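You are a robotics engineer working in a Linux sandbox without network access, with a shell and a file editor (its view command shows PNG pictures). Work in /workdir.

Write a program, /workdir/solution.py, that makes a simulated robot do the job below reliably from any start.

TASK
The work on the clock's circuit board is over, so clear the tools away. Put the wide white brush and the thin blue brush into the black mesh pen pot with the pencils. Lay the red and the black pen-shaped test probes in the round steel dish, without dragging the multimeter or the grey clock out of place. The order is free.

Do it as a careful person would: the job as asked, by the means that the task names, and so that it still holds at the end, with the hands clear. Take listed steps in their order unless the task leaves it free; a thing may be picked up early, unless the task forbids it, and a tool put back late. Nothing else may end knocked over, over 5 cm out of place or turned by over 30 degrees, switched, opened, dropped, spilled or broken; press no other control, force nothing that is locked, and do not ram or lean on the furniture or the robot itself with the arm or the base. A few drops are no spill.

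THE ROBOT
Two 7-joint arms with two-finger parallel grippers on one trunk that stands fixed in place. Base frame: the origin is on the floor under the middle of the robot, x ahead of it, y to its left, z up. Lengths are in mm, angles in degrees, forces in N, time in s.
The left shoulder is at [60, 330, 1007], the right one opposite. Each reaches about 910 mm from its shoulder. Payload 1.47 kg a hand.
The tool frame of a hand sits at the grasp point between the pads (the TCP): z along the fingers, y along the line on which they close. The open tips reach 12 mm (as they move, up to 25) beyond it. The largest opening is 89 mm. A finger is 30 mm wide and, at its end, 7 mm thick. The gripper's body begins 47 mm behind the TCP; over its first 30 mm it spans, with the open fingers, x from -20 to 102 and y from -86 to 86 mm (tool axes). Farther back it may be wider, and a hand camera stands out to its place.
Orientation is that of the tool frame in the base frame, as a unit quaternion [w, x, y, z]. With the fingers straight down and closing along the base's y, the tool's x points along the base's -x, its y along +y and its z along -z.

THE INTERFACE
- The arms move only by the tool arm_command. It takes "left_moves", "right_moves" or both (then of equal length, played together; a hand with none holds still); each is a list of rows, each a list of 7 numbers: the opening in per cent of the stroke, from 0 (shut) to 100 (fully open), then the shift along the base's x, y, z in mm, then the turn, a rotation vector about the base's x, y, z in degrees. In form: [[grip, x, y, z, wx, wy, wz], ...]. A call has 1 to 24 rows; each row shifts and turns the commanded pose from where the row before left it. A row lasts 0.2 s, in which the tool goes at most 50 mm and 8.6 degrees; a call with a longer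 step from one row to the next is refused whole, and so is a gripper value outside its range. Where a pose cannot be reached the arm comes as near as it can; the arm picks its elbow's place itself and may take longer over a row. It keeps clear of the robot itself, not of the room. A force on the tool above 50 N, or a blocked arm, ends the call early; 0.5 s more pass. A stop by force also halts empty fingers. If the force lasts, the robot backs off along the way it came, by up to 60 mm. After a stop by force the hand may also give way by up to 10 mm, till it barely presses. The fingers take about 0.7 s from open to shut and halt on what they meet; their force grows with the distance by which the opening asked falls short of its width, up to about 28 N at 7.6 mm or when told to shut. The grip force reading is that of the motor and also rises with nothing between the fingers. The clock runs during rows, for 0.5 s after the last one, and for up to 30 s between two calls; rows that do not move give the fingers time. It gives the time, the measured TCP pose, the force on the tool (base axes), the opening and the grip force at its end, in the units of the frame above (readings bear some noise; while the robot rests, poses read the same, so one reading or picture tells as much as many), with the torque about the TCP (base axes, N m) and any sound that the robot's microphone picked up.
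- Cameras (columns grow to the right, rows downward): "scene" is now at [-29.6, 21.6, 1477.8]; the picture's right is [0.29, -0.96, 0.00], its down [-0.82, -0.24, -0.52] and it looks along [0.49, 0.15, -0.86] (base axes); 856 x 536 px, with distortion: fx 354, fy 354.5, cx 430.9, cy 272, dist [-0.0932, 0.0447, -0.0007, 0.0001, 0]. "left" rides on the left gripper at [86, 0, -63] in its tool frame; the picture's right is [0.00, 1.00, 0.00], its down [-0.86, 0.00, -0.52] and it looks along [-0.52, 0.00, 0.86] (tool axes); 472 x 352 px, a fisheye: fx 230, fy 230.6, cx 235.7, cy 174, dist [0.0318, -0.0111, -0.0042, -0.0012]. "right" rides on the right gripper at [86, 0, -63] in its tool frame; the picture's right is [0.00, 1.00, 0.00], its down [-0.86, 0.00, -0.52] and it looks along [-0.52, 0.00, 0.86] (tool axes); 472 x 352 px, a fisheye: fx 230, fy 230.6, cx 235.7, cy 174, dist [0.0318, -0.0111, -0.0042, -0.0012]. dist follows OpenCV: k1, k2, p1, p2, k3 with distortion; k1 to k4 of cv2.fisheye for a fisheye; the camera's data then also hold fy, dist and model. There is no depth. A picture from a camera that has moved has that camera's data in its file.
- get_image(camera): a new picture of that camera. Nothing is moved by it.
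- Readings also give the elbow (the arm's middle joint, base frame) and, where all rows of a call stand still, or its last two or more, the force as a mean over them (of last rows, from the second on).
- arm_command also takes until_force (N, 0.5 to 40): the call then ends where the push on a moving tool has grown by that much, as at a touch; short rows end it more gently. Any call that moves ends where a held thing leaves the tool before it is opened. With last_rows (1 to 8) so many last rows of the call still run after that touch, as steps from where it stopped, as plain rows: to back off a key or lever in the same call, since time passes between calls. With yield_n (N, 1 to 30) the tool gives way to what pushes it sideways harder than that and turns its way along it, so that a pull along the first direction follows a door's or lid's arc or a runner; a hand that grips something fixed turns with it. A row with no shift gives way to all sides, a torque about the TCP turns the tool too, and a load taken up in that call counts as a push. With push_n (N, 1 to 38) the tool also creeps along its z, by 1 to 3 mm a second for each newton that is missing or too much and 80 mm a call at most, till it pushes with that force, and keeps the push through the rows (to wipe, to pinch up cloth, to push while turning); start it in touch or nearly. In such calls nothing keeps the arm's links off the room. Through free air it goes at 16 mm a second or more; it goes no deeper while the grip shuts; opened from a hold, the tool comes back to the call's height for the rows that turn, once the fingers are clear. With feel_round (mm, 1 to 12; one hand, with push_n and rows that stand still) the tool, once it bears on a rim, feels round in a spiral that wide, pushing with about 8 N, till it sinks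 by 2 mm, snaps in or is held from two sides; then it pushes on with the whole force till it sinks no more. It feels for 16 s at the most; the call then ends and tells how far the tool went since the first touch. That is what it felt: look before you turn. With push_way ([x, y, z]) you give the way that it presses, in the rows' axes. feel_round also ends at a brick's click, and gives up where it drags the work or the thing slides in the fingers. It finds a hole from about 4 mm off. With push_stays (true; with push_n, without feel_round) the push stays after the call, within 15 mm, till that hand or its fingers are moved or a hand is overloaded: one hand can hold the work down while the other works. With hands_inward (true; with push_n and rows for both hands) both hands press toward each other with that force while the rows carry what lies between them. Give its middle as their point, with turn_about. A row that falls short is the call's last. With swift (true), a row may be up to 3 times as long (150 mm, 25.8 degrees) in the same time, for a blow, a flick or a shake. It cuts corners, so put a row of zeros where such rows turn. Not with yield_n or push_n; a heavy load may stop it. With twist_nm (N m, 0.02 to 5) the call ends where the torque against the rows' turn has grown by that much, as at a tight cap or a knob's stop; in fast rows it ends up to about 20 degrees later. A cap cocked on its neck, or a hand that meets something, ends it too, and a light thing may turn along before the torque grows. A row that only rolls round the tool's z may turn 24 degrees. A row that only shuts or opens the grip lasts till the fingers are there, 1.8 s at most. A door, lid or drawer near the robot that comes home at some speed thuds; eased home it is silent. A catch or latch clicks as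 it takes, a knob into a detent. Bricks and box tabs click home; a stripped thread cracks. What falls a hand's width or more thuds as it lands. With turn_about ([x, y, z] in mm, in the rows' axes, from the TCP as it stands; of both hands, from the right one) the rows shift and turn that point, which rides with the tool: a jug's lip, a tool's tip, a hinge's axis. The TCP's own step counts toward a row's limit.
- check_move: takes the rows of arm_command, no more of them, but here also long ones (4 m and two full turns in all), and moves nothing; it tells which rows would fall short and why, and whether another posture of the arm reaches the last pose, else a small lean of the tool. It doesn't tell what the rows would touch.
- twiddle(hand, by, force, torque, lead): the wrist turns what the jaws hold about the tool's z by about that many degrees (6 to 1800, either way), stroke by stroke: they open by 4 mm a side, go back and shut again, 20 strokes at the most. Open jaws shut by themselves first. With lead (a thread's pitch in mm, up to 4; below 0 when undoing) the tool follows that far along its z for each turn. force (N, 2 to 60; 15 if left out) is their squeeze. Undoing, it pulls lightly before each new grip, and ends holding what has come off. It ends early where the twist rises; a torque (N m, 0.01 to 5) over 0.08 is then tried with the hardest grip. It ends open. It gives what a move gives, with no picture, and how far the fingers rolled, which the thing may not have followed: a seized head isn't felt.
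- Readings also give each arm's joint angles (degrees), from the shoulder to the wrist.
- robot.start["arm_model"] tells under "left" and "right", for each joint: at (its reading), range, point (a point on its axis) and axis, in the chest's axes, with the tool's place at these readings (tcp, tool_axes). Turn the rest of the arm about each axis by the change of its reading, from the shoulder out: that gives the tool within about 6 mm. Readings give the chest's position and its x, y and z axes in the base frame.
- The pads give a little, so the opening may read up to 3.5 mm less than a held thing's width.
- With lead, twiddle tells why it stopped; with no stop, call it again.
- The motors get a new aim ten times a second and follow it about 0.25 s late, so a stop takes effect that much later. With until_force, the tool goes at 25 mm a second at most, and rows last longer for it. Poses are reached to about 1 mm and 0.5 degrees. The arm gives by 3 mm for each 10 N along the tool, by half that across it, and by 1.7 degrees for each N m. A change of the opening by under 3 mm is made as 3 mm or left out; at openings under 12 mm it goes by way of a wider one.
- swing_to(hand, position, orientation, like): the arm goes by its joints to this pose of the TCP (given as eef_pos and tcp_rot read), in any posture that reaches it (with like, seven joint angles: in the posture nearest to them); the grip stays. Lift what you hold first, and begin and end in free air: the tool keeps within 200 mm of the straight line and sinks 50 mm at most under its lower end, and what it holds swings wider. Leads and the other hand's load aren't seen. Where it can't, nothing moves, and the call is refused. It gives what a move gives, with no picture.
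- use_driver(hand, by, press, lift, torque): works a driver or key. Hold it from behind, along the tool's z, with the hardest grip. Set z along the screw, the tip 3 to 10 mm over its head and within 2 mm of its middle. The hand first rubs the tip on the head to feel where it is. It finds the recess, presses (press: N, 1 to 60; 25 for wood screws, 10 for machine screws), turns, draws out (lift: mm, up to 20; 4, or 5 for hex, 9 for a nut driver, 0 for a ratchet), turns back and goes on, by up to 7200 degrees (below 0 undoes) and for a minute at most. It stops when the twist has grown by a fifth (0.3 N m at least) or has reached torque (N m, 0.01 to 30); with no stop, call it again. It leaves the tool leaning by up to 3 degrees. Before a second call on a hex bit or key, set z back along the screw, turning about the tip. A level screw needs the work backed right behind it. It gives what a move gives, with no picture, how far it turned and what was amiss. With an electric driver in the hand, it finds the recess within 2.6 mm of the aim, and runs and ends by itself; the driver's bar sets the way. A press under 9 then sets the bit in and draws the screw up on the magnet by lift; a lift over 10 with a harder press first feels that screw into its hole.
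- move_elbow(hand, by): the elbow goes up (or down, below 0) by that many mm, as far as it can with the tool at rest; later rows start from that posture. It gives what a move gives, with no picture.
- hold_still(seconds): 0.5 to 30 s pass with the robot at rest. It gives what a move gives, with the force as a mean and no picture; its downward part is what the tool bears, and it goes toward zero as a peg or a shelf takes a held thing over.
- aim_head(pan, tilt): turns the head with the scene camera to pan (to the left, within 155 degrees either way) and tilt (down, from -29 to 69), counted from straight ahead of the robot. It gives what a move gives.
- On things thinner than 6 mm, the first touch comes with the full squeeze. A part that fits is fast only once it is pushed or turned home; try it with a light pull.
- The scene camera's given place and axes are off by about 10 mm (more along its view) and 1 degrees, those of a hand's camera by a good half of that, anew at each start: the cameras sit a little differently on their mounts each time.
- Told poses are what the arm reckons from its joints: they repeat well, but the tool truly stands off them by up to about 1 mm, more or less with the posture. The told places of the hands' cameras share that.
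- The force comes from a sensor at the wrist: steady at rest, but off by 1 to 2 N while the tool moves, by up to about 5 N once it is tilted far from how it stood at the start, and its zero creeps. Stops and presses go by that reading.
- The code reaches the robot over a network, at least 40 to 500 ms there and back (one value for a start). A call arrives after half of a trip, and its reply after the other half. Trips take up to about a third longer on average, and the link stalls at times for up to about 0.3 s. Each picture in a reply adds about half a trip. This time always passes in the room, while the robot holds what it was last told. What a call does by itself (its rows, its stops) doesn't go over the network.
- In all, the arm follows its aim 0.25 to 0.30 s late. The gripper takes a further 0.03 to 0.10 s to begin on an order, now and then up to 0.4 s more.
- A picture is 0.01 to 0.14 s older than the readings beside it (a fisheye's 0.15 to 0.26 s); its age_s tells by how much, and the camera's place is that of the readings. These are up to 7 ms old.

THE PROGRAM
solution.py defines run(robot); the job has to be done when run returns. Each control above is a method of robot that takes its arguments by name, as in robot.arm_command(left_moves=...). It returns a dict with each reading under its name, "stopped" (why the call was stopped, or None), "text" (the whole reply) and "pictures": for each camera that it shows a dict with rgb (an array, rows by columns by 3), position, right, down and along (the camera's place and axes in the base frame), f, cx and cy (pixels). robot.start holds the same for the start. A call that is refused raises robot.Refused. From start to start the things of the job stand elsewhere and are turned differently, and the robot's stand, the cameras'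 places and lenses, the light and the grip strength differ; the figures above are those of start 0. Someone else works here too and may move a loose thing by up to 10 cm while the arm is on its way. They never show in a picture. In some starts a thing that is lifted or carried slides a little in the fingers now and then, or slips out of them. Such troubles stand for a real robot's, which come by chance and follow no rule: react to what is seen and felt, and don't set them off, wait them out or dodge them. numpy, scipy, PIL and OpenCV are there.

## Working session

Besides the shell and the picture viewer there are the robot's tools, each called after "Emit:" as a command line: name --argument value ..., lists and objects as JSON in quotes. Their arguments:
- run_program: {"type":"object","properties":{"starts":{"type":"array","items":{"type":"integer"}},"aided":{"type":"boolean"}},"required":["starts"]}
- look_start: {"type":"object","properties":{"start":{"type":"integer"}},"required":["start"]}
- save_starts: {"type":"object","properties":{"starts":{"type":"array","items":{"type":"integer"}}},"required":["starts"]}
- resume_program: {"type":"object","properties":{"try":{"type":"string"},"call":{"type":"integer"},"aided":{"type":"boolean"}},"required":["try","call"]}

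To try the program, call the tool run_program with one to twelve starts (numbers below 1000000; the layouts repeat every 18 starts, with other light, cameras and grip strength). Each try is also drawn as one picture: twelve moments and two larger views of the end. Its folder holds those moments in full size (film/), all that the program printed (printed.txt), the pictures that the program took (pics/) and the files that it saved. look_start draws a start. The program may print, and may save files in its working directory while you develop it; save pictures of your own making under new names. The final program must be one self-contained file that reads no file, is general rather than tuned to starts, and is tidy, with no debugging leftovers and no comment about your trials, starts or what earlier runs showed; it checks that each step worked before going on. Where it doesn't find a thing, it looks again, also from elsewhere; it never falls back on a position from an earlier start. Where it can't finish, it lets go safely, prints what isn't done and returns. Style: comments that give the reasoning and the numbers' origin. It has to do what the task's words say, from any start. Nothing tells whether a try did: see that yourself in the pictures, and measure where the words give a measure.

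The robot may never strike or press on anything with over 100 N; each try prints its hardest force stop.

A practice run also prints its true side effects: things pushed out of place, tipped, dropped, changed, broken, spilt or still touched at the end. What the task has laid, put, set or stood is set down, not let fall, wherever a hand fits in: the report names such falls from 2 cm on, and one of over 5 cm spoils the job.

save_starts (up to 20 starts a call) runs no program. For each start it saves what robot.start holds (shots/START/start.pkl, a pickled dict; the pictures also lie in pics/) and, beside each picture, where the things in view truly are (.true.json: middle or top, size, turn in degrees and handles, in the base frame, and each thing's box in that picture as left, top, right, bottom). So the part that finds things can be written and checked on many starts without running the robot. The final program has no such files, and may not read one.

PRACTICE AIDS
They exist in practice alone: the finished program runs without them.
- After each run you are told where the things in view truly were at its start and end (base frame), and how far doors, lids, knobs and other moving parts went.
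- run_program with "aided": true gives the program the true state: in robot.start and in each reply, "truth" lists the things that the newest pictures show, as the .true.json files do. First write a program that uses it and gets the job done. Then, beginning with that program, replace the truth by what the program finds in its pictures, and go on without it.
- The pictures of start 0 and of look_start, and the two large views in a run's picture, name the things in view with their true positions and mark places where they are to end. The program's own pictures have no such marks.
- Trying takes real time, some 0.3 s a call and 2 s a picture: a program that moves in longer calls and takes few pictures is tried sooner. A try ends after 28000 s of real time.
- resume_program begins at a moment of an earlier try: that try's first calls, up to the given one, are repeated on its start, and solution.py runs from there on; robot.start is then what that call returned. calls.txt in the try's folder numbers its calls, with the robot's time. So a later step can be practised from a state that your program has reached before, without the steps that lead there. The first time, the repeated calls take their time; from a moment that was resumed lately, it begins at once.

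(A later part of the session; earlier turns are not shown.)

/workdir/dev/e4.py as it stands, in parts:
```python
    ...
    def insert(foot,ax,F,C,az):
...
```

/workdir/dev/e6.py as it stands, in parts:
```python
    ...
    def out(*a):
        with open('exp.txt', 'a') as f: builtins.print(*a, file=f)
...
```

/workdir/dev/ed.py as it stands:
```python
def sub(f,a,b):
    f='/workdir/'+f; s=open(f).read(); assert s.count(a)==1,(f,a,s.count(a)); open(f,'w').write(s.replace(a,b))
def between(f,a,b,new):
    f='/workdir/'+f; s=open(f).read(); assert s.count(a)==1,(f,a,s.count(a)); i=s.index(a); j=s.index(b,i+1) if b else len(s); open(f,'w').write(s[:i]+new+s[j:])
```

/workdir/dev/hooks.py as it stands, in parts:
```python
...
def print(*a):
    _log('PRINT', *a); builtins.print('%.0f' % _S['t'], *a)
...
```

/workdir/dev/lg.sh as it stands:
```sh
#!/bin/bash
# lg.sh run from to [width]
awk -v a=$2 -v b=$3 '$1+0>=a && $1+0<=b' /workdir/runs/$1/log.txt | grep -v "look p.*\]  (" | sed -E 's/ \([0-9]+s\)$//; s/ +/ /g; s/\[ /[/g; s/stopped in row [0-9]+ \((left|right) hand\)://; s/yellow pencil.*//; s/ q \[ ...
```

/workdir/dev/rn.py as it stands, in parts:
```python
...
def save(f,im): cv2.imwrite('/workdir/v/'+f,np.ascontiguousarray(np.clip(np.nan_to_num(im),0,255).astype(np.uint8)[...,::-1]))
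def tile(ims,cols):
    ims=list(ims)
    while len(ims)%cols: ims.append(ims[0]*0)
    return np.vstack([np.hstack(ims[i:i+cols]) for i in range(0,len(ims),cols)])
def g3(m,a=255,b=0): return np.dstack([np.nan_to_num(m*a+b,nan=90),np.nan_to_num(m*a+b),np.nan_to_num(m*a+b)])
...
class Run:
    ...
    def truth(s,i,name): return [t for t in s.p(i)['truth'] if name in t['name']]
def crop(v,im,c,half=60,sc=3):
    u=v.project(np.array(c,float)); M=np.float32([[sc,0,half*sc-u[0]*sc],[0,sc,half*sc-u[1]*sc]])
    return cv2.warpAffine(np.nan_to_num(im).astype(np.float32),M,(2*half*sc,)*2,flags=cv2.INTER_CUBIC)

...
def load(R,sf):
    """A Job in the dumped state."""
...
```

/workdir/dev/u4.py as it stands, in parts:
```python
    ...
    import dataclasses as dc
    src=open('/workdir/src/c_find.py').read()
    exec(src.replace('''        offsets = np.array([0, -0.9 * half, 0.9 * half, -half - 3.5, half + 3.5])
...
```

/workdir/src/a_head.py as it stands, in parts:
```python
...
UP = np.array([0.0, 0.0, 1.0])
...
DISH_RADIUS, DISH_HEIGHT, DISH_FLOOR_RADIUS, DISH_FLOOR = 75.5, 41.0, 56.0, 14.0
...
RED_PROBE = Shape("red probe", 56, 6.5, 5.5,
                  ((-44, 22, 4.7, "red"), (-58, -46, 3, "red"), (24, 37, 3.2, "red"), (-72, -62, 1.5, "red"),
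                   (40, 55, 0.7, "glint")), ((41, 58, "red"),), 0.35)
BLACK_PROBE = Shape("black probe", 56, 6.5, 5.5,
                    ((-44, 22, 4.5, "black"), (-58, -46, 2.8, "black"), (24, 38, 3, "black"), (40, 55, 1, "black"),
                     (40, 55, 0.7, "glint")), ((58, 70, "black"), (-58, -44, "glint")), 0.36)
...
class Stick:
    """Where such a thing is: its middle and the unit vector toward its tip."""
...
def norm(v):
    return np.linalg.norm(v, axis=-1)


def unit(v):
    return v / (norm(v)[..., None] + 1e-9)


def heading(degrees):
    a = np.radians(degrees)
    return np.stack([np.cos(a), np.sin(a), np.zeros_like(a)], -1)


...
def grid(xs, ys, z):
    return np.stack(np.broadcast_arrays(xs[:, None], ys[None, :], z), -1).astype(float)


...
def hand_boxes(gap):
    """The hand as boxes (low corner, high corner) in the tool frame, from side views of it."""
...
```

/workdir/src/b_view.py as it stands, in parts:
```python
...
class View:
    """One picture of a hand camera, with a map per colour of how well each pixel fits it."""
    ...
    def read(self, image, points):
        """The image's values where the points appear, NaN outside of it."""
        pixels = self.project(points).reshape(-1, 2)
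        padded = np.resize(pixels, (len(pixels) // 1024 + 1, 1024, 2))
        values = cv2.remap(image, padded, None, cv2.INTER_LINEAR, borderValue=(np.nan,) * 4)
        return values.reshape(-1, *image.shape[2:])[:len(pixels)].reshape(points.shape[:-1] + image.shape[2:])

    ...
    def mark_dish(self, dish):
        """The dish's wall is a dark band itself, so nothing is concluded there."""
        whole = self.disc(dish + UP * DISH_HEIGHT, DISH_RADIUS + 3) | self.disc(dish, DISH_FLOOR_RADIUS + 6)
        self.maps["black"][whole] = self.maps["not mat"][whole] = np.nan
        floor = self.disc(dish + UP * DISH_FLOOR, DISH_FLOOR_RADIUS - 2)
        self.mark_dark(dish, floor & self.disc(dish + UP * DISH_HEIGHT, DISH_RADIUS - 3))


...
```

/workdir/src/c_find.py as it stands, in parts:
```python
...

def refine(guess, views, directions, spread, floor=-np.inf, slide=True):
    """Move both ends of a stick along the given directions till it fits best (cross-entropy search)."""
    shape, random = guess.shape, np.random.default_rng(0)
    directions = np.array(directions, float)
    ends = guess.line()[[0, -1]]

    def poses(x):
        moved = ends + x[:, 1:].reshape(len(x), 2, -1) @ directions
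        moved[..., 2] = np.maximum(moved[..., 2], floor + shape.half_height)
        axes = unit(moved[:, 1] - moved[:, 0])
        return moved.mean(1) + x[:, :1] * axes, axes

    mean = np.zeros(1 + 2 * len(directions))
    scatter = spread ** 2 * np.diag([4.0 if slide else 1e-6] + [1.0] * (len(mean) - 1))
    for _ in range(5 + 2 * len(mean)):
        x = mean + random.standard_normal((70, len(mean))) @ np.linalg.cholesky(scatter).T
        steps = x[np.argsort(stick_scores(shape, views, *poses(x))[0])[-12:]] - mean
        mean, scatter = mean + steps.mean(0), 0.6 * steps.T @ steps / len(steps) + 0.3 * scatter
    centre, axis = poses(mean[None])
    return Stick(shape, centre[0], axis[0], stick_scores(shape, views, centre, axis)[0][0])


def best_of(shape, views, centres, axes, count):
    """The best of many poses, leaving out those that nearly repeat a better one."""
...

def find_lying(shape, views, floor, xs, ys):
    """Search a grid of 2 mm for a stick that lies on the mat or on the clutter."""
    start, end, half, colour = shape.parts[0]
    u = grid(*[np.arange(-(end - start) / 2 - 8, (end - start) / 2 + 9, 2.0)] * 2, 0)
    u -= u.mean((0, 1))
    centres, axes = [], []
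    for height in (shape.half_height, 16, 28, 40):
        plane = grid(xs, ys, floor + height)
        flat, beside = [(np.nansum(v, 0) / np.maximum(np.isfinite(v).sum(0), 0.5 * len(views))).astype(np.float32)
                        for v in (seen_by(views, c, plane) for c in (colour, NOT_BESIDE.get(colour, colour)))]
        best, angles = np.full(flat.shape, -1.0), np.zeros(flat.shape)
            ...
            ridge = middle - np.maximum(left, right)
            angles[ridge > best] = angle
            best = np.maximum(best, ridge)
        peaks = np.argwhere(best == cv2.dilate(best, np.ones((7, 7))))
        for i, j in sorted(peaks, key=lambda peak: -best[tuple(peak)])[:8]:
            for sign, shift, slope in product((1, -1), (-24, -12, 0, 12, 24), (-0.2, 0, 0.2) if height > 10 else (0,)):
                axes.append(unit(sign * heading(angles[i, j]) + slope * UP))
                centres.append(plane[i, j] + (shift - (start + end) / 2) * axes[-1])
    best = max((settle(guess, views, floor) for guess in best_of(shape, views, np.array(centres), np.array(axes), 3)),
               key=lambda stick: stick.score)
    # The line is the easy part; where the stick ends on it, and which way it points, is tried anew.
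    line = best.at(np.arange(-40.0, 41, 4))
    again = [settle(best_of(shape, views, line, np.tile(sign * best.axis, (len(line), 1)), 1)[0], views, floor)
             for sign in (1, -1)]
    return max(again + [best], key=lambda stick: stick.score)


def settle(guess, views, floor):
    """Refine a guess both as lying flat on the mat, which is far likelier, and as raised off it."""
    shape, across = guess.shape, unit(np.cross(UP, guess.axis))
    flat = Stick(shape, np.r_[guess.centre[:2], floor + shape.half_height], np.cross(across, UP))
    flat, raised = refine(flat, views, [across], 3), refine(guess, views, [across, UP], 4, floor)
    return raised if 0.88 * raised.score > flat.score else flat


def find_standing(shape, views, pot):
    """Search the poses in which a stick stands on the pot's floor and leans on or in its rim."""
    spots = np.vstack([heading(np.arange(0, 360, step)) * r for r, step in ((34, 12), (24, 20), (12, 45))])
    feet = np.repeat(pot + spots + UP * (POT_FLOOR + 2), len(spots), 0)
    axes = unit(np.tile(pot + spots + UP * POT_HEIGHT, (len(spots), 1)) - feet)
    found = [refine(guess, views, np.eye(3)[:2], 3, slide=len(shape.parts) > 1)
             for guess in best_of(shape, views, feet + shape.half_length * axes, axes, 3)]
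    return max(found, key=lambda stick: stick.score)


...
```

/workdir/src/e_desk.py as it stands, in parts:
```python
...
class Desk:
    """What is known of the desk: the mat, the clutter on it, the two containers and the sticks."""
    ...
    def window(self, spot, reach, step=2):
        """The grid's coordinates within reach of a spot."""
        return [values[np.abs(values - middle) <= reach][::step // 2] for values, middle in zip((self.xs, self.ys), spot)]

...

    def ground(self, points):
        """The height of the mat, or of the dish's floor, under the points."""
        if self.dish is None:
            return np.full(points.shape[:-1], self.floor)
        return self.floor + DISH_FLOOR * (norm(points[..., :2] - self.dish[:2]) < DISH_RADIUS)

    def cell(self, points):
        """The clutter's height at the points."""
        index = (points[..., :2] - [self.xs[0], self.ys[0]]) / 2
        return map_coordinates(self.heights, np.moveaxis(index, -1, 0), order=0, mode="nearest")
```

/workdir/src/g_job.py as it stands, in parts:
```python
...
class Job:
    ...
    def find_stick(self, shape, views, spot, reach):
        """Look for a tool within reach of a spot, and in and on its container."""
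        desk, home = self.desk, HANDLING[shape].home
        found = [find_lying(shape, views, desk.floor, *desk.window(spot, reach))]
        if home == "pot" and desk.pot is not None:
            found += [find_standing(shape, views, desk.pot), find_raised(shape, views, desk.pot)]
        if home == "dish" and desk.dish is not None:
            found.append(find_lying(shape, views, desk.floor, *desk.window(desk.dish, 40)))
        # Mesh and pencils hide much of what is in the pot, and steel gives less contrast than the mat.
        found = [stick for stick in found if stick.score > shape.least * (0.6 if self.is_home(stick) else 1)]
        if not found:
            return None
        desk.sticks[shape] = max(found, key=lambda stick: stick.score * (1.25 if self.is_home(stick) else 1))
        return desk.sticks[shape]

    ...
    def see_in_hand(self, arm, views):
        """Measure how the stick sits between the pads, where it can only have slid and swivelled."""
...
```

View /workdir/v/a.png

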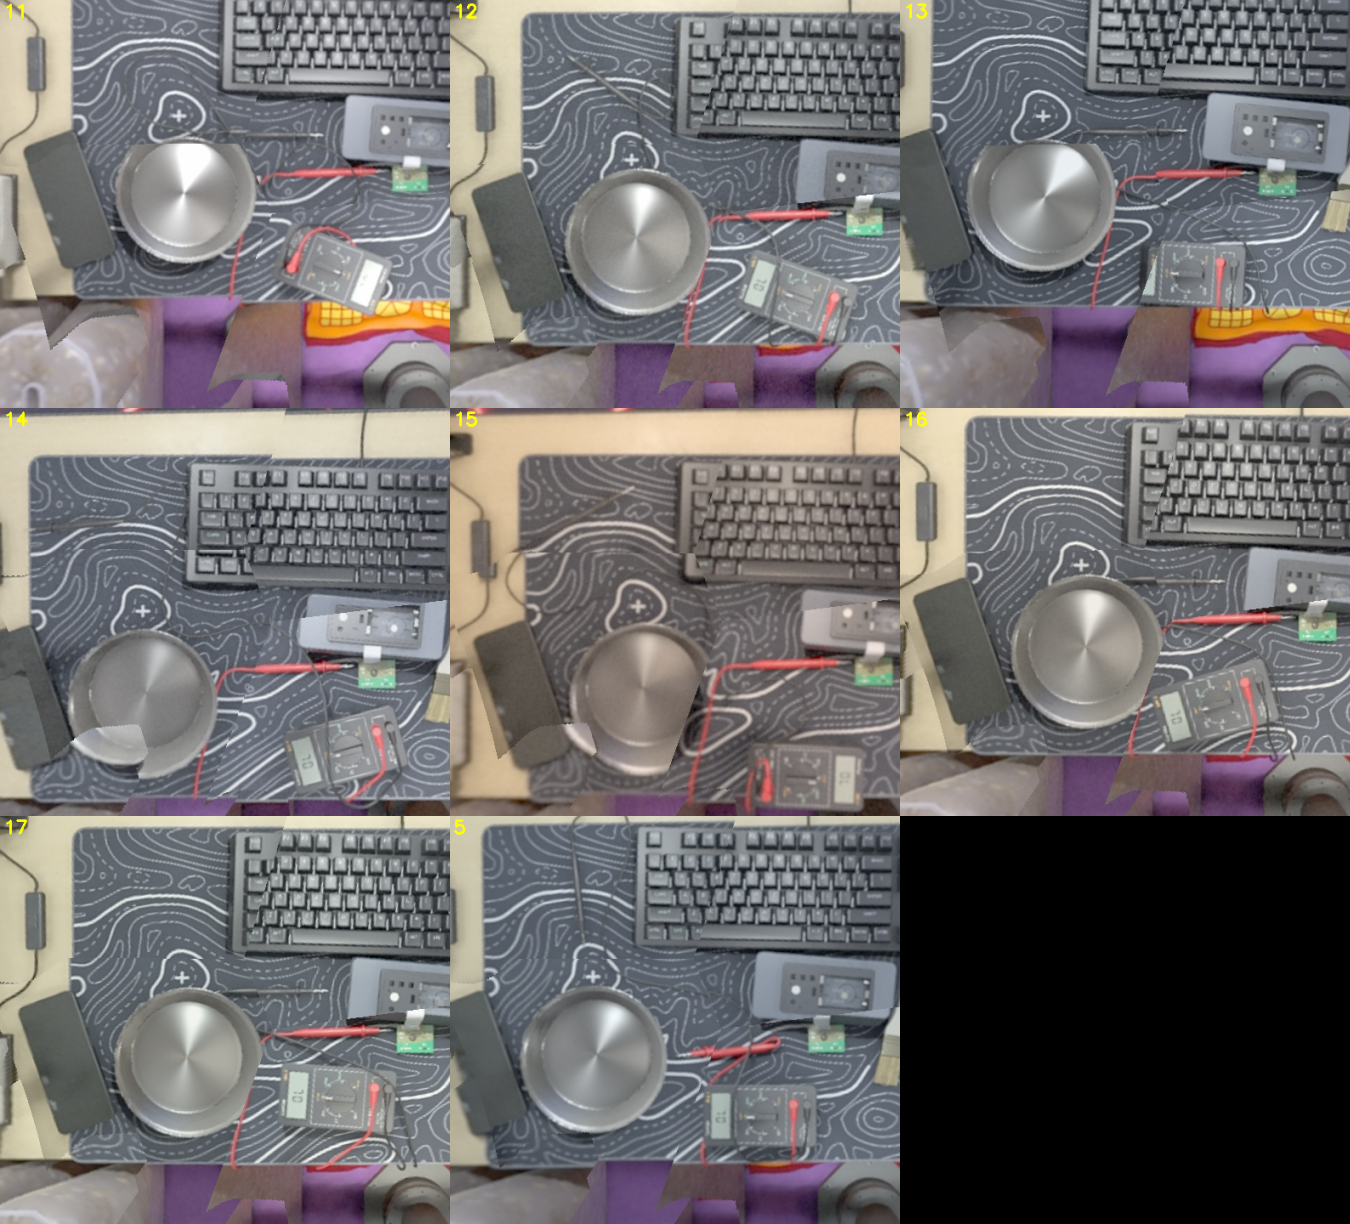

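```bash
cd /workdir && dev/lg.sh 010_start8 100 275 200 | grep -v "follow\|find_home"
```

```text
 114 find_stick black probe [749. 452.5 758.9] [-100 -1 0] sc 0.68 home False
 114 choose_grip left dish grip 19 s -24 [772.8 453.9 781.4] z [14. -7. -99.] x [99. 2. 14.]
 124 jaws left [725.7 481.4 966.7] gap 22.0 F [0.2, 0.0, 0.0] 
 128 seen black probe [750.3 453.1 758.9] [-100 0 0] sc 0.85 apart 1.7
 133 feel to [774.1 454.2 801.4] left [774. 454.2 800.5] gap 22.0 F [0.0, 0.1, -0.1] 
 135 seen black probe [740.4 452. 758.9] [-100 -1 0] sc 0.90 apart 10.0
 138 feel to [764.2 453.3 787.4] left [764.3 453.1 787.3] gap 22.0 F [0.4, 0.0, -0.2] 
 140 feel to [764.2 453.3 775.4] left [764.5 453.3 780.8] gap 22.0 F [0.5, 0.1, 0.4]  the force on the
 143 jaws left [764.6 453.3 781.8] gap 8.8 F [0.3, 0.3, -0.1] 
 145 pick_up held [-27.4 0. 19.7] [-99. 0. -15.]
 155 carry clear 44 elbow [207.0, 412.1, 1251.9]
 156 look p017 left cam [516.6 391.4 936.5] test p[587, 449, 833]y41t19
 156 seen black probe [568.6 435.8 833.1] [74 67 -1] sc 0.35 apart 4.2
 156 seen black probe [589.2 452.2 832.9] [76 65 -1] sc 0.19 apart 1.3
 156 see_in_hand [-1.3 2. 23.6] [-99. 4. -15.] world black probe [568.6 435.8 833.1] [74 67 -1] sc 0.00
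 163 feel to [591.4 448.2 810.5] left [591.5 448.1 817.3] gap 8.4 F [0.3, 0.4, 0.8]  the force
 163 lower False cost 32 z [-11. -9. -99.] x [-78. -61. 15.] off [0.1 -0.1 20.8] black probe [588.7 448.3 793.7] [76 64 0] sc 0.00
 168 look p018 left cam [521.9 417.6 936.1] test p[607, 271, 759]y-88t1 test p[585, 484, 834]y48t19
 168 seen black probe [551.8 448.2 833. ] [65 76 0] sc 0.27 apart 2.1
 168 seen black probe [569.3 467.5 833. ] [67 74 0] sc 0.32 apart 3.0
 168 see_in_hand [-1.3 2. 23.6] [-99. 4. -15.] world black probe [568.8 467.9 833. ] [64 76 0] sc 0.00
 174 feel to [571.9 469.1 810.5] left [571.3 469.7 816.6] gap 8.4 F [0.4, 0.1, -0.5]  the forc
 174 lower False cost 8 z [-9. -11. -99.] x [-66. -73. 15.] off [-0.6 0.6 20.1] black probe [568.4 469.4 793.1] [64 77 0] sc 0.00
 179 look p019 left cam [566.4 391.7 935.2] test p[607, 271, 759]y-89t1 steel [580, 460, 774]y-91t0 test p[603, 476, 833]y68t22
 179 seen black probe [593. 455. 832.3] [35 93 0] sc 0.39 apart 2.1
 179 seen black probe [593.3 455. 832.3] [36 93 0] sc 0.39 apart 1.4
 179 see_in_hand [-1.3 2. 23.6] [-99. 4. -15.] world black probe [593. 455.1 832.3] [34 94 0] sc 0.00
 186 feel to [594.4 457.8 810.5] left [595.2 456.8 814.6] gap 8.4 F [0.3, 0.0, 0.0]  the force
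 186 lower False cost 16 z [-5. -14. -99.] x [-37. -92. 15.] off [0.8 -1. 18.1] black probe [592.7 455.4 791.1] [34 94 0] sc 0.00
 191 look p020 left cam [550.6 394.6 935.2] test p[606, 271, 759]y-89t2 test p[614, 461, 834]y48t22
 191 seen black probe [598.4 447.2 832.3] [64 77 0] sc 0.43 apart 5.7
 191 seen black probe [597.3 445.9 832.3] [64 77 0] sc 0.40 apart 0.1
 191 see_in_hand [-3. 2.1 23.3] [-99. 4. -15.] world black probe [598.4 447.2 832.3] [64 77 0] sc 0.00
 198 feel to [599.6 444.2 810.5] left [599.1 443.2 813.7] gap 8.4 F [-0.3, 0.1, 0.7]  the forc
 198 lower True cost 19 z [-9. -11. -99.] x [-67. -73. 15.] off [-0.5 -1. 17.2] black probe [597.3 444.3 790.2] [64 77 0] sc 0.00
 199 jaws left [599.2 443.2 813.7] gap 21.7 F [-0.1, 0.1, 0.0] 
 207 look p021 left cam [645.8 350.4 1033.9] test p[613, 459, 792]y49t6
 220 find_stick black probe [613.1 459. 791.1] [66 75 11] sc 0.80 home False
 220 choose_grip left dish grip 27 s -10 [605.4 450.3 805.8] z [7. 8. -99.] x [66. 75. 11.]
 231 jaws left [575.5 471.8 965.1] gap 21.7 F [0.2, 0.3, 0.3] 
 235 seen black probe [613.3 462.1 791.3] [68 72 11] sc 0.11 apart 4.7
 235 pick_up SETBACK the black probe is not where it was
 235 PRINT Setback: the black probe is not where it was.
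 257 find_stick black probe [613. 459. 791.2] [66 75 11] sc 0.73 home False
 257 choose_grip left dish grip 28 s -13 [603.4 448.1 805.6] z [3. 3. -100.] x [66. 75. 4.]
 268 jaws left [589.6 487.2 965.2] gap 21.7 F [-0.1, 0.0, 0.0] 
 271 seen black probe [614. 461.2 791.5] [67 74 11] sc 0.12 apart 2.7
 271 pick_up SETBACK the black probe is not where it was
 271 PRINT Setback: the black probe is not where it was.
```

```bash
cd /workdir && cat > dev/pg.py <<'EOF'
# usage: pg.py run scale cols gamma n...   (tiles brightened pkl pictures into v/a.png)
import sys,glob,pickle,cv2,numpy as np
run,sc,cols,gm=sys.argv[1],float(sys.argv[2]),int(sys.argv[3]),float(sys.argv[4]); ims=[]
for n in sys.argv[5:]:
    p=pickle.load(open(glob.glob(f'/workdir/runs/{run}/p{int(n):03d}_*')[0],'rb'))
    im=np.uint8(255*(p['rgb']/255.)**gm); im=cv2.resize(im,None,fx=sc,fy=sc,interpolation=cv2.INTER_CUBIC)[...,::-1].copy()
    cv2.putText(im,n,(4,16),0,.55,(0,255,255),2); ims.append(im)
while len(ims)%cols: ims.append(ims[0]*0)
cv2.imwrite('/workdir/v/a.png',np.vstack([np.hstack(ims[i:i+cols]) for i in range(0,len(ims),cols)]))
EOF
python dev/pg.py 010_start8 1.3 2 0.6 15 16 17 20 22 24
```

```text
(no output)
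```

View /workdir/v/a.png

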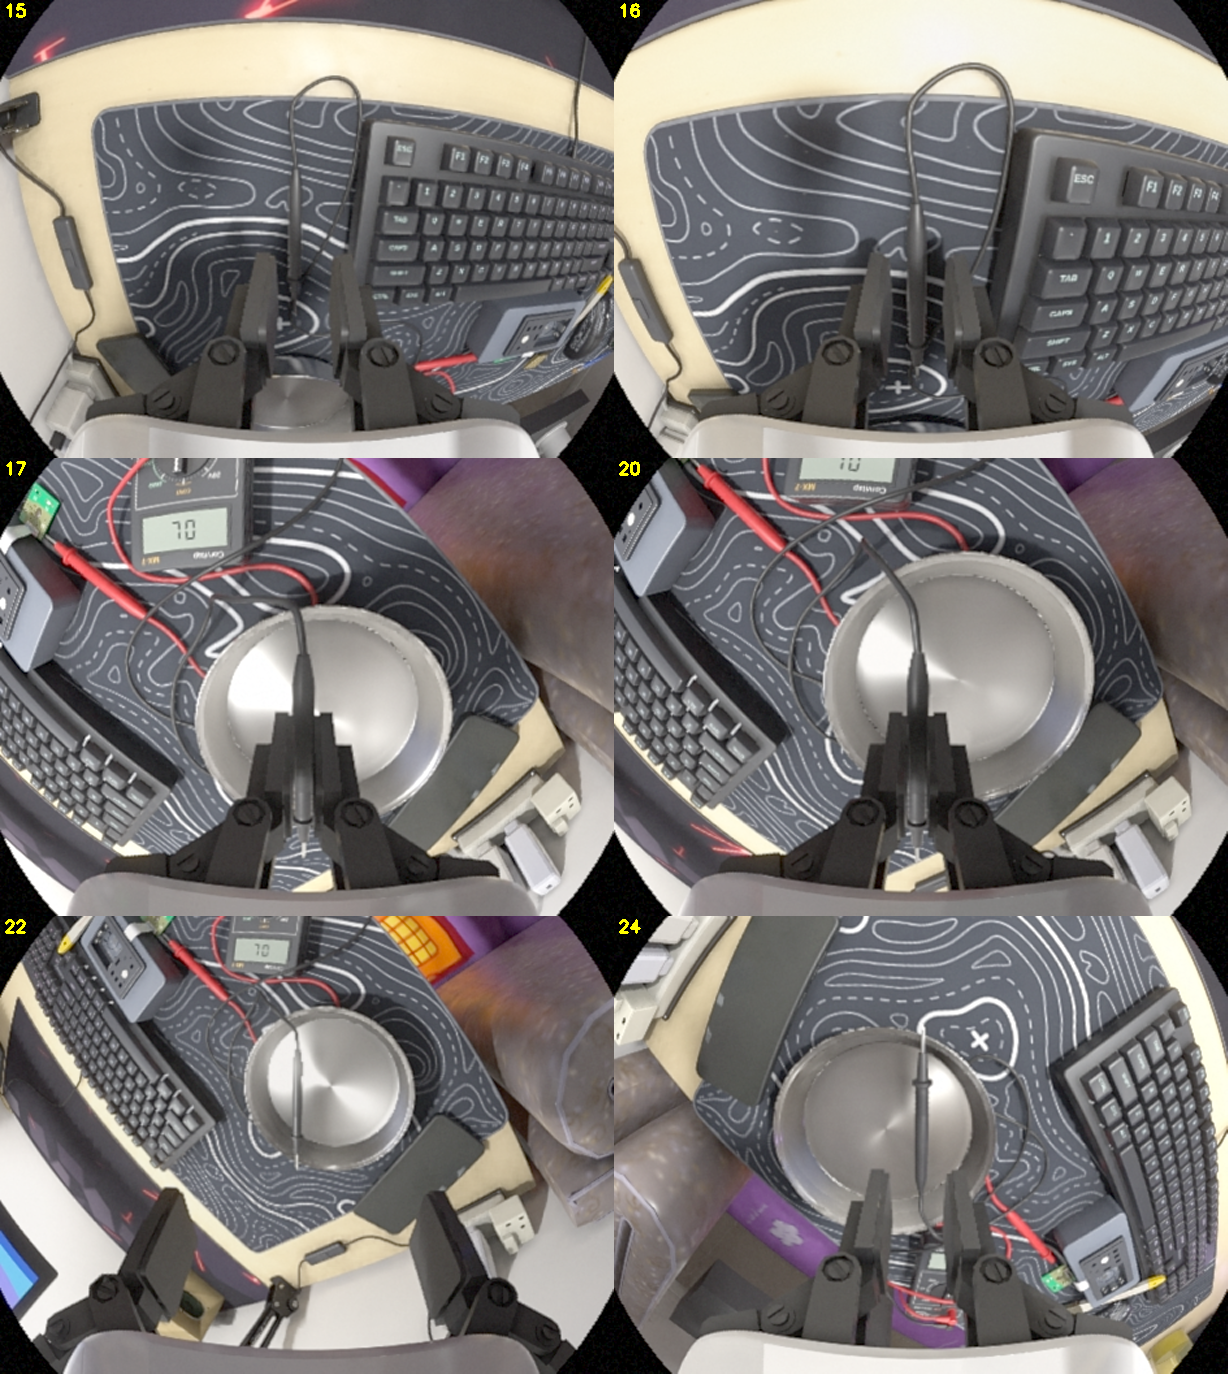

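```bash
cd /workdir && cat > dev/w5.py <<'EOF'
import re,glob,pickle,numpy as np,sys
for r in sys.argv[1:]:
    L=open(f'runs/{r}/log.txt').read().splitlines(); out={}; T={}
    for i,l in enumerate(L):
        m=re.search(r'look p(\d+)',l)
        if m:
            p=pickle.load(open(glob.glob(f'runs/{r}/p{int(m.group(1)):03d}_*')[0],'rb')); held=p['held']; T=p['truth']
        m=re.search(r'(find_stick|seen|see_in_hand.*world) (\w+ \w+) \[([^\]]*)\] \[([^\]]*)\] sc ([-\d.]+)',l)
        if not m or float(l[:5])<70: continue
        kind=m.group(1)[:4]; 
        if kind=='seen' and held: continue
        c=np.array(m.group(3).split(),float); a=np.array(m.group(4).split(),float)/100
        key={'black probe':'probe','red probe':'probe','blue brush':'fine','white brush':'flat'}[m.group(2)]
        ts=[t for t in T if key in t['name']]
        if not ts: continue
        t=min(ts,key=lambda t:np.linalg.norm(c-t['centre'])); d=c-t['centre']
        if np.linalg.norm(d)>45: continue
        y=np.radians(t['yaw']); u=np.array([np.cos(y),np.sin(y),0])
        if key!='probe' and t['centre'][2]>800: continue
        k={'find':'H' if 'home True' in l else 'F','seen':'s','see_':'I'}[kind]
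        out.setdefault(m.group(2),[]).append(f"{k}{d@u:+.0f}"+(f"/{d[2]:+.0f}" if k=='H' else '')+('!' if a@u<0 else ''))
    print(r,' | '.join(k.split()[0]+' '+' '.join(v[:14]) for k,v in out.items()))
EOF
python dev/w5.py 008_start0 009_start1 009_start2 009_start3 009_start4 009_start5 009_start6 010_start7 010_start8 010_start9 010_start10
```

```text
008_start0 black F-4 s-1 s-1 H-16/+1! H-13/+10! | red F-1 s-2 s-3 H-0/-1 | blue F-0 s-0 s-3 | white F-3 s+0 s-2
009_start1 black F-4 s-2 s-4 H-1/-4 H-2/-0 | red F+1 s-0 s-1 H-3/+0 | blue F-2 s-2 s-5 | white F-0 s+1 s-0 F-4 s-3 s-7
009_start2 black F-1 s-1 s-3 H-18/-12! H-3/-7 | red F+0 s-1 s-1 H-3/+1 | blue F-0 s+1 s+1 F-1 s+1 s+1 F-0 s-2 s-5 F-0 s+1 s+1 F-0 s-3 | white F-1 s+1 s-0 F-1 s-2 s-4 F-0 s+0 s+1 F-0 s+1 s+2 F-1 s+2
009_start3 black F-4 s-16 F-2 s-1 s-2 F-14 s-12 s-16 H-2/-2 H-1/-2 H-0/-2 | red F-0 s-1 s-2 F+0 s+2 s-0 H-0/-0 | blue F-0 s-3 s-4 | white F-2 s-1 s-2
009_start4 black F-2 s-1 s-2 H-1/-7 H+1/-7 | red F-0 s-1 s-3 H+1/-1 | blue F+0 s-1 s-2 | white F-3 s+1 s+1
009_start5 black F-4 s-0 s+0 H+8/-4! H+1/+1 | red F-1 s-1 s-1 H-26/+5! | blue F-1 s-2 s-2 | white F-0 s-2 s-0
009_start6 black F-1 s+0 s+1 H-0/-6 H+2/-4 | red F-1 s-1 s-0 H-2/-1 | blue F+1 s+1 s+2 F-1 s-2 s-4 F-0 s-3 s-4 F-1 s-3 s-3 | white F-2 s+1 s+0 F-1 F-2 F-2 s+0 s-0
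010_start7 black F-1 s+2 s+0 I+0 I+1 I+0 H-19/-2! F+41 H-28/+4! | red F+0 s-4 s-4 I+1 H-2/+2 | blue F-1 s-2 s-4 F-1 s-1 s-1 | white F-1 s-2 s-3
010_start8 black F-5 s-6 s+4 I-23 I-23 I-23 I-21 F+0 s+3 F+0 s+2 F+0 s+2 F+0 | red F-1 s-2 s-2 I+1 H+2/-1 | blue F-0 s-2 s-2 F-0 s-0 s-3 F+1 s-0 s-1 F-1 s-0 s-1 F+1 s+0 | white F-3 s-2 s-2
010_start9 black F-2 s-3 s-0 I+2 I+2 I+3 H+1/-4 H-1/-4 | red F-1 s-0 s+1 I+2 H+4/-1 | blue F+1 s+2 s+1 F-1 s+0 s+1 F-1 s+1 s+2 | white F-2 s+0 s+1
010_start10 black F-2 s-1 s-0 I-1 H+14/-2 H-16/+9! H+29/-4 H+24/-4 H+19/-3 H-18/+7! H-22/-8! H-3/-6 H-3/-7 H-3/-8 | red F-2 s-3 F-2 s-3 s-2 F-2 s-2 F-1 s-3 F-0 s-2 s-2 F-1 s-2 | blue F+0 s+2 s+1 F+1 s+1 s+2 F-0 s+1 s+2 F+0 s+1 s+0 F+1 s+2 | white F-2 s-1 s-2
```

```bash
cd /workdir && cat > dev/w6.py <<'EOF'
exec(open('/workdir/dev/rn.py').read())
# collect look-round triples with the black probe in the dish
cases=[]
for r in '008_start0 009_start1 009_start2 009_start3 009_start4 009_start5 009_start6 010_start7 010_start8 010_start9 010_start10'.split():
    R=Run(r); L=R.log.splitlines(); ps=[]; n=0
    for l in L:
        m=re.search(r'look p(\d+)',l)
        if m: ps.append(int(m.group(1)))
        m=re.search(r'find_home dish True \[([^\]]*)\]',l)
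        if m: dish=np.array(m.group(1).split(),float)
        if 'find_stick black' in l and float(l[:5])>70:
            T=[t for i in ps[-3:] for t in R.truth(i,'probe') if norm(np.array(t['centre'][:2])-dish[:2])<50]
            if T and n<3:
                n+=1; T=list({tuple(t['centre']):t for t in T}.values())
                cases.append(dict(run=r,ps=ps[-3:],dish=dish,truth=T,floor=R.floor,views=[R.v(i) for i in ps[-3:]]))
                print(len(cases)-1,r,ps[-3:],[(t['centre'],t['yaw'],t['tilt']) for t in T])
for c in cases: c['views']=[v.__dict__ for v in c['views']]
pickle.dump(cases,open('/tmp/dish_cases.pkl','wb'))
EOF
python dev/w6.py; cat > dev/w7.py <<'EOF'
exec(open('/workdir/dev/rn.py').read())
cases=pickle.load(open('/tmp/dish_cases.pkl','rb'))
def views(c):
    out=[]
    for d in c['views']:
        v=View.__new__(View); v.__dict__.update(d); v.maps={k:m.copy() for k,m in v.maps.items()}; v.mark_dish(c['dish']); out.append(v)
    return out
if __name__=='__main__':
  ims=[]
  for i in map(int,sys.argv[1:]):
    c=cases[i]
    for v in views(c): ims+=[crop(v,255*(v.rgb/255)**.7,c['dish']+UP*25,72,1.6),crop(v,g3(v.maps['black']),c['dish']+UP*25,72,1.6)]
  save('a.png',tile(ims,6))
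EOF
sed -i 's/(2\*half\*sc,)\*2/(int(2*half*sc),)*2/' dev/rn.py
```

```text
0 008_start0 [18, 19, 20] [([584.0, 434.0, 773.0], 28.0, 18)]
1 008_start0 [27, 28, 29] [([571.0, 458.0, 774.0], 21.0, 2), ([583.0, 438.0, 772.0], 29.0, 23)]
2 009_start1 [18, 19, 20] [([590.0, 451.0, 774.0], 31.0, 16)]
3 009_start1 [27, 28, 29] [([577.0, 473.0, 774.0], 33.0, 20), ([588.0, 453.0, 773.0], 28.0, 22)]
4 009_start2 [18, 19, 20] [([530.0, 472.0, 773.0], 30.0, 24)]
5 009_start2 [27, 28, 29] [([539.0, 448.0, 777.0], 31.0, 8), ([530.0, 472.0, 772.0], 30.0, 23)]
6 009_start3 [30, 31, 32] [([641.0, 481.0, 784.0], 31.0, 27)]
7 009_start3 [42, 43, 44] [([641.0, 481.0, 784.0], 31.0, 27)]
8 009_start3 [52, 53, 54] [([639.0, 450.0, 776.0], 24.0, 61), ([641.0, 479.0, 784.0], 31.0, 26)]
9 009_start4 [18, 19, 20] [([642.0, 496.0, 775.0], 25.0, 23)]
10 009_start4 [27, 28, 29] [([627.0, 524.0, 775.0], 30.0, 23), ([643.0, 498.0, 775.0], 30.0, 8)]
11 009_start5 [21, 22, 23] [([592.0, 503.0, 775.0], 49.0, 23)]
12 009_start5 [30, 31, 32] [([568.0, 528.0, 777.0], 39.0, 37), ([592.0, 503.0, 775.0], 49.0, 23)]
13 009_start6 [18, 19, 20] [([641.0, 499.0, 774.0], 30.0, 27)]
14 009_start6 [27, 28, 29] [([625.0, 522.0, 775.0], 30.0, 8), ([640.0, 502.0, 774.0], 30.0, 52)]
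15 010_start7 [20, 21, 22] [([542.0, 455.0, 776.0], 60.0, 23)]
16 010_start7 [35, 36, 37] [([519.0, 468.0, 779.0], 50.0, 17), ([539.0, 455.0, 775.0], 50.0, 33)]
17 010_start7 [38, 39, 40] [([519.0, 468.0, 779.0], 50.0, 17), ([539.0, 455.0, 775.0], 50.0, 33)]
18 010_start8 [21, 22, 23] [([613.0, 459.0, 792.0], 49.0, 6)]
19 010_start8 [25, 26, 27] [([613.0, 459.0, 792.0], 49.0, 6)]
20 010_start8 [29, 30, 31] [([613.0, 459.0, 792.0], 49.0, 6)]
21 010_start9 [20, 21, 22] [([546.0, 430.0, 775.0], 1.0, 55)]
22 010_start9 [29, 30, 31] [([545.0, 459.0, 775.0], 4.0, 11), ([546.0, 431.0, 775.0], 2.0, 54)]
23 010_start10 [18, 19, 20] [([590.0, 499.0, 774.0], 30.0, 14)]
24 010_start10 [25, 26, 27] [([590.0, 499.0, 774.0], 30.0, 14)]
25 010_start10 [33, 34, 35] [([590.0, 499.0, 774.0], 30.0, 14)]
```

```bash
cd /workdir && python dev/w7.py 0 4 15 17 23 && python - <<'EOF'
import pickle,glob
p=pickle.load(open(glob.glob('/workdir/runs/010_start8/p017*')[0],'rb')); print([t for t in p['truth'] if 'probe' in t['name']])
EOF
```

```text
[{'name': 'test probe', 'centre': [607.0, 271.0, 759.0], 'size': [112.0, 13.0, 13.0], 'yaw': -88.0, 'tilt': 2, 'foot_top_z': [751.0, 767.0]}, {'name': 'test probe', 'centre': [587.0, 449.0, 833.0], 'size': [112.0, 13.0, 13.0], 'yaw': 41.0, 'tilt': 19, 'foot_top_z': [824.0, 842.0]}]
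```

View /workdir/v/a.png

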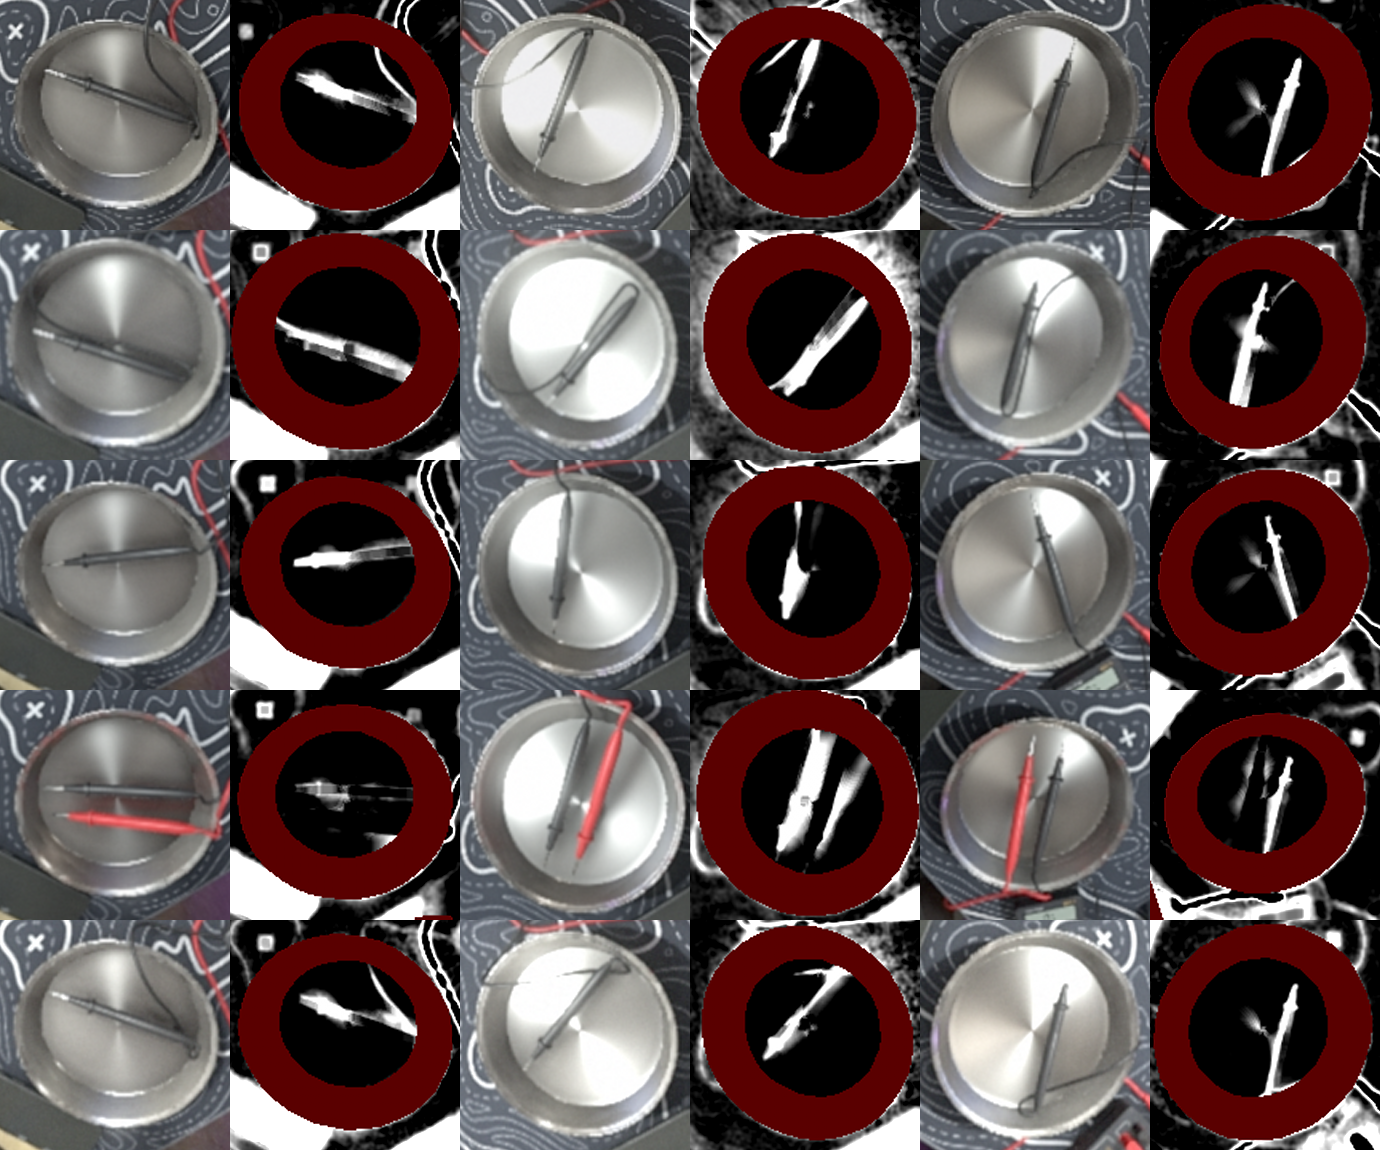

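```bash
cd /workdir
python - <<'EOF'
import sys; sys.path.insert(0,'dev')
from ed import *
F='src/c_find.py'
sub(F,'''def refine(guess, views, directions, spread, floor=-np.inf, slide=True):
    """Move both ends of a stick along the given directions till it fits best (cross-entropy search)."""''',
'''def refine(guess, views, directions, spread, ground=None, slide=True):
    """Move both ends of a stick along the given directions till it fits best (cross-entropy search).

    The ends stay on or above the ground, a function that gives its height at points.
    """''')
sub(F,'''        moved = ends + x[:, 1:].reshape(len(x), 2, -1) @ directions
        moved[..., 2] = np.maximum(moved[..., 2], floor + shape.half_height)
        axes = unit(moved[:, 1] - moved[:, 0])
        return moved.mean(1) + x[:, :1] * axes, axes
''','''        moved = ends + x[:, :1, None] * guess.axis + x[:, 1:].reshape(len(x), 2, -1) @ directions
        if ground:
            moved[..., 2] = np.maximum(moved[..., 2], ground(moved) + shape.half_height)
        return moved.mean(1), unit(moved[:, 1] - moved[:, 0])
''')
sub(F,'''def find_lying(shape, views, floor, xs, ys):
    """Search a grid of 2 mm for a stick that lies on the mat or on the clutter."""
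''','''def find_lying(shape, views, ground, xs, ys):
    """Search a grid of 2 mm for a stick that lies on the ground or on the clutter."""
    floor = np.min(ground(grid(xs, ys, 0)))
''')
sub(F,"best = max((settle(guess, views, floor) for guess in best_of(shape, views, np.array(centres), np.array(axes), 3)),","best = max((settle(guess, views, ground) for guess in best_of(shape, views, np.array(centres), np.array(axes), 3)),")
sub(F,"(len(line), 1)), 1)[0], views, floor)","(len(line), 1)), 1)[0], views, ground)")
between(F,'def settle(','def find_standing','''def settle(guess, views, ground):
    """Refine a guess both as lying on the ground, which is far likelier, and as raised off it."""
    across = unit(np.cross(UP, guess.axis))
    sunk = Stick(guess.shape, guess.centre * [1, 1, 0], np.cross(across, UP))
    flat, raised = refine(sunk, views, [across], 3, ground), refine(guess, views, [across, UP], 4, ground)
    return raised if 0.88 * raised.score > flat.score else flat


''')
F='src/e_desk.py'
between(F,'    def ground(self','    def cell(','''    def mat(self, points):
        """The mat's height under the points."""
        return np.full(points.shape[:-1], self.floor)

    def bowl(self, points):
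        """How high the points of a thing in the dish must be: over its floor, its wall or its rim."""
        radius = norm(points[..., :2] - self.dish[:2])
        return self.floor + np.interp(radius, [DISH_FLOOR_RADIUS, DISH_RADIUS], [DISH_FLOOR, DISH_HEIGHT])

    def over_dish(self, points):
        return self.dish is not None and norm(points[..., :2] - self.dish[:2]) < DISH_RADIUS

    def ground(self, points):
        """The height of the mat, or of the dish's floor, under the points."""
        return self.mat(points) + DISH_FLOOR * self.over_dish(points)

''')
F='src/g_job.py'
sub(F,'''        found = [find_lying(shape, views, desk.floor, *desk.window(spot, reach))]
''','''        found = [find_lying(shape, views, desk.mat, *desk.window(spot, reach))]
''')
sub(F,'''            found.append(find_lying(shape, views, desk.floor, *desk.window(desk.dish, 40)))
''','''            inside = find_lying(shape, views, desk.bowl, *desk.window(desk.dish, DISH_FLOOR_RADIUS))
            found = [stick for stick in found if not desk.over_dish(stick.centre)]
            found += [inside] if desk.over_dish(inside.centre) else []
''')
EOF
cat > dev/w8.py <<'EOF'
import sys; __name__='x'
exec(open('/workdir/dev/w7.py').read())
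if len(sys.argv)>1: exec(sys.argv[1])
for i,c in enumerate(cases):
    d=Desk(c['floor']); d.dish=c['dish']; V=views(c); line=f'{i:2d}'
    for shape in (BLACK_PROBE,RED_PROBE)[:len(c['truth'])]:
        s=find_lying(shape,V,d.bowl,*d.window(d.dish,56))
        t=min(c['truth'],key=lambda t:norm(np.cross(s.centre-t['centre'],heading(t['yaw'])))); u=heading(t['yaw']); e=s.centre-t['centre']
        line+=f"  {shape.name[:3]} along {e@u:+.0f} lat {e@np.cross(UP,u):+.0f} z {e[2]:+.0f} {'FLIP' if s.axis@u<0 else ''} sc {s.score:.2f} h {s.centre[2]-d.floor:.0f} r {norm(s.centre[:2]-d.dish[:2]):.0f} |"
    print(line)
EOF
time python dev/w8.py
```

```text
 0  bla along -6 lat +2 z +1  sc 0.49 h 22 r 13 |
 1  bla along -6 lat +1 z +1  sc 0.43 h 21 r 10 |  red along -3 lat -0 z +0  sc 0.69 h 22 r 13 |
 2  bla along -6 lat +1 z +1  sc 0.42 h 21 r 12 |
 3  bla along -5 lat +1 z +1  sc 0.40 h 21 r 10 |  red along -7 lat +0 z +1  sc 0.67 h 21 r 12 |
 4  bla along -9 lat -27 z +55 FLIP sc 0.28 h 76 r 16 |
 5  bla along -8 lat +1 z +2  sc 0.24 h 21 r 12 |  red along -11 lat -1 z +2  sc 0.59 h 26 r 17 |
 6  bla along -4 lat -0 z +0  sc 0.53 h 31 r 21 |
 7  bla along +1 lat +0 z +2  sc 0.53 h 33 r 24 |
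 8  bla along -3 lat -0 z -0  sc 0.51 h 31 r 19 |  red along -3 lat -1 z -2  sc 0.66 h 21 r 13 |
 9  bla along -7 lat +1 z +1  sc 0.37 h 23 r 16 |
10  bla along -13 lat +3 z +3  sc 0.34 h 25 r 16 |  red along -6 lat -1 z +0  sc 0.67 h 22 r 14 |
11  bla along -4 lat +1 z -1 FLIP sc 0.38 h 21 r 11 |
12  bla along -12 lat +3 z +4  sc 0.36 h 26 r 13 |  red along -6 lat -1 z +1  sc 0.66 h 25 r 22 |
13  bla along -7 lat +0 z +0  sc 0.36 h 22 r 14 |
14  bla along -20 lat +2 z +7 FLIP sc 0.42 h 29 r 17 |  red along -6 lat -1 z -0  sc 0.70 h 22 r 13 |
15  bla along -6 lat +1 z -0 FLIP sc 0.40 h 22 r 13 |
16  bla along -5 lat +1 z -1 FLIP sc 0.35 h 20 r 8 |  red along -34 lat -1 z +8 FLIP sc 0.69 h 33 r 35 |
17  bla along +4 lat -6 z +50  sc 0.40 h 75 r 9 |  red along -11 lat -1 z +2  sc 0.65 h 27 r 16 |
18  bla along -0 lat +0 z -1  sc 0.77 h 38 r 34 |
19  bla along +1 lat +0 z -0  sc 0.71 h 38 r 34 |
20  bla along +0 lat -0 z +0  sc 0.71 h 39 r 33 |
21  bla along -3 lat -0 z +0  sc 0.47 h 22 r 14 |
22  bla along -4 lat -0 z +0  sc 0.49 h 22 r 14 |  red along -3 lat -1 z -0  sc 0.69 h 22 r 13 |
23  bla along -14 lat +2 z +5  sc 0.38 h 27 r 15 |
24  bla along -11 lat +2 z +4  sc 0.39 h 26 r 14 |
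25  bla along -13 lat +2 z +4  sc 0.37 h 26 r 14 |
real	0m53.626s
user	0m48.424s
sys	0m0.955s
```

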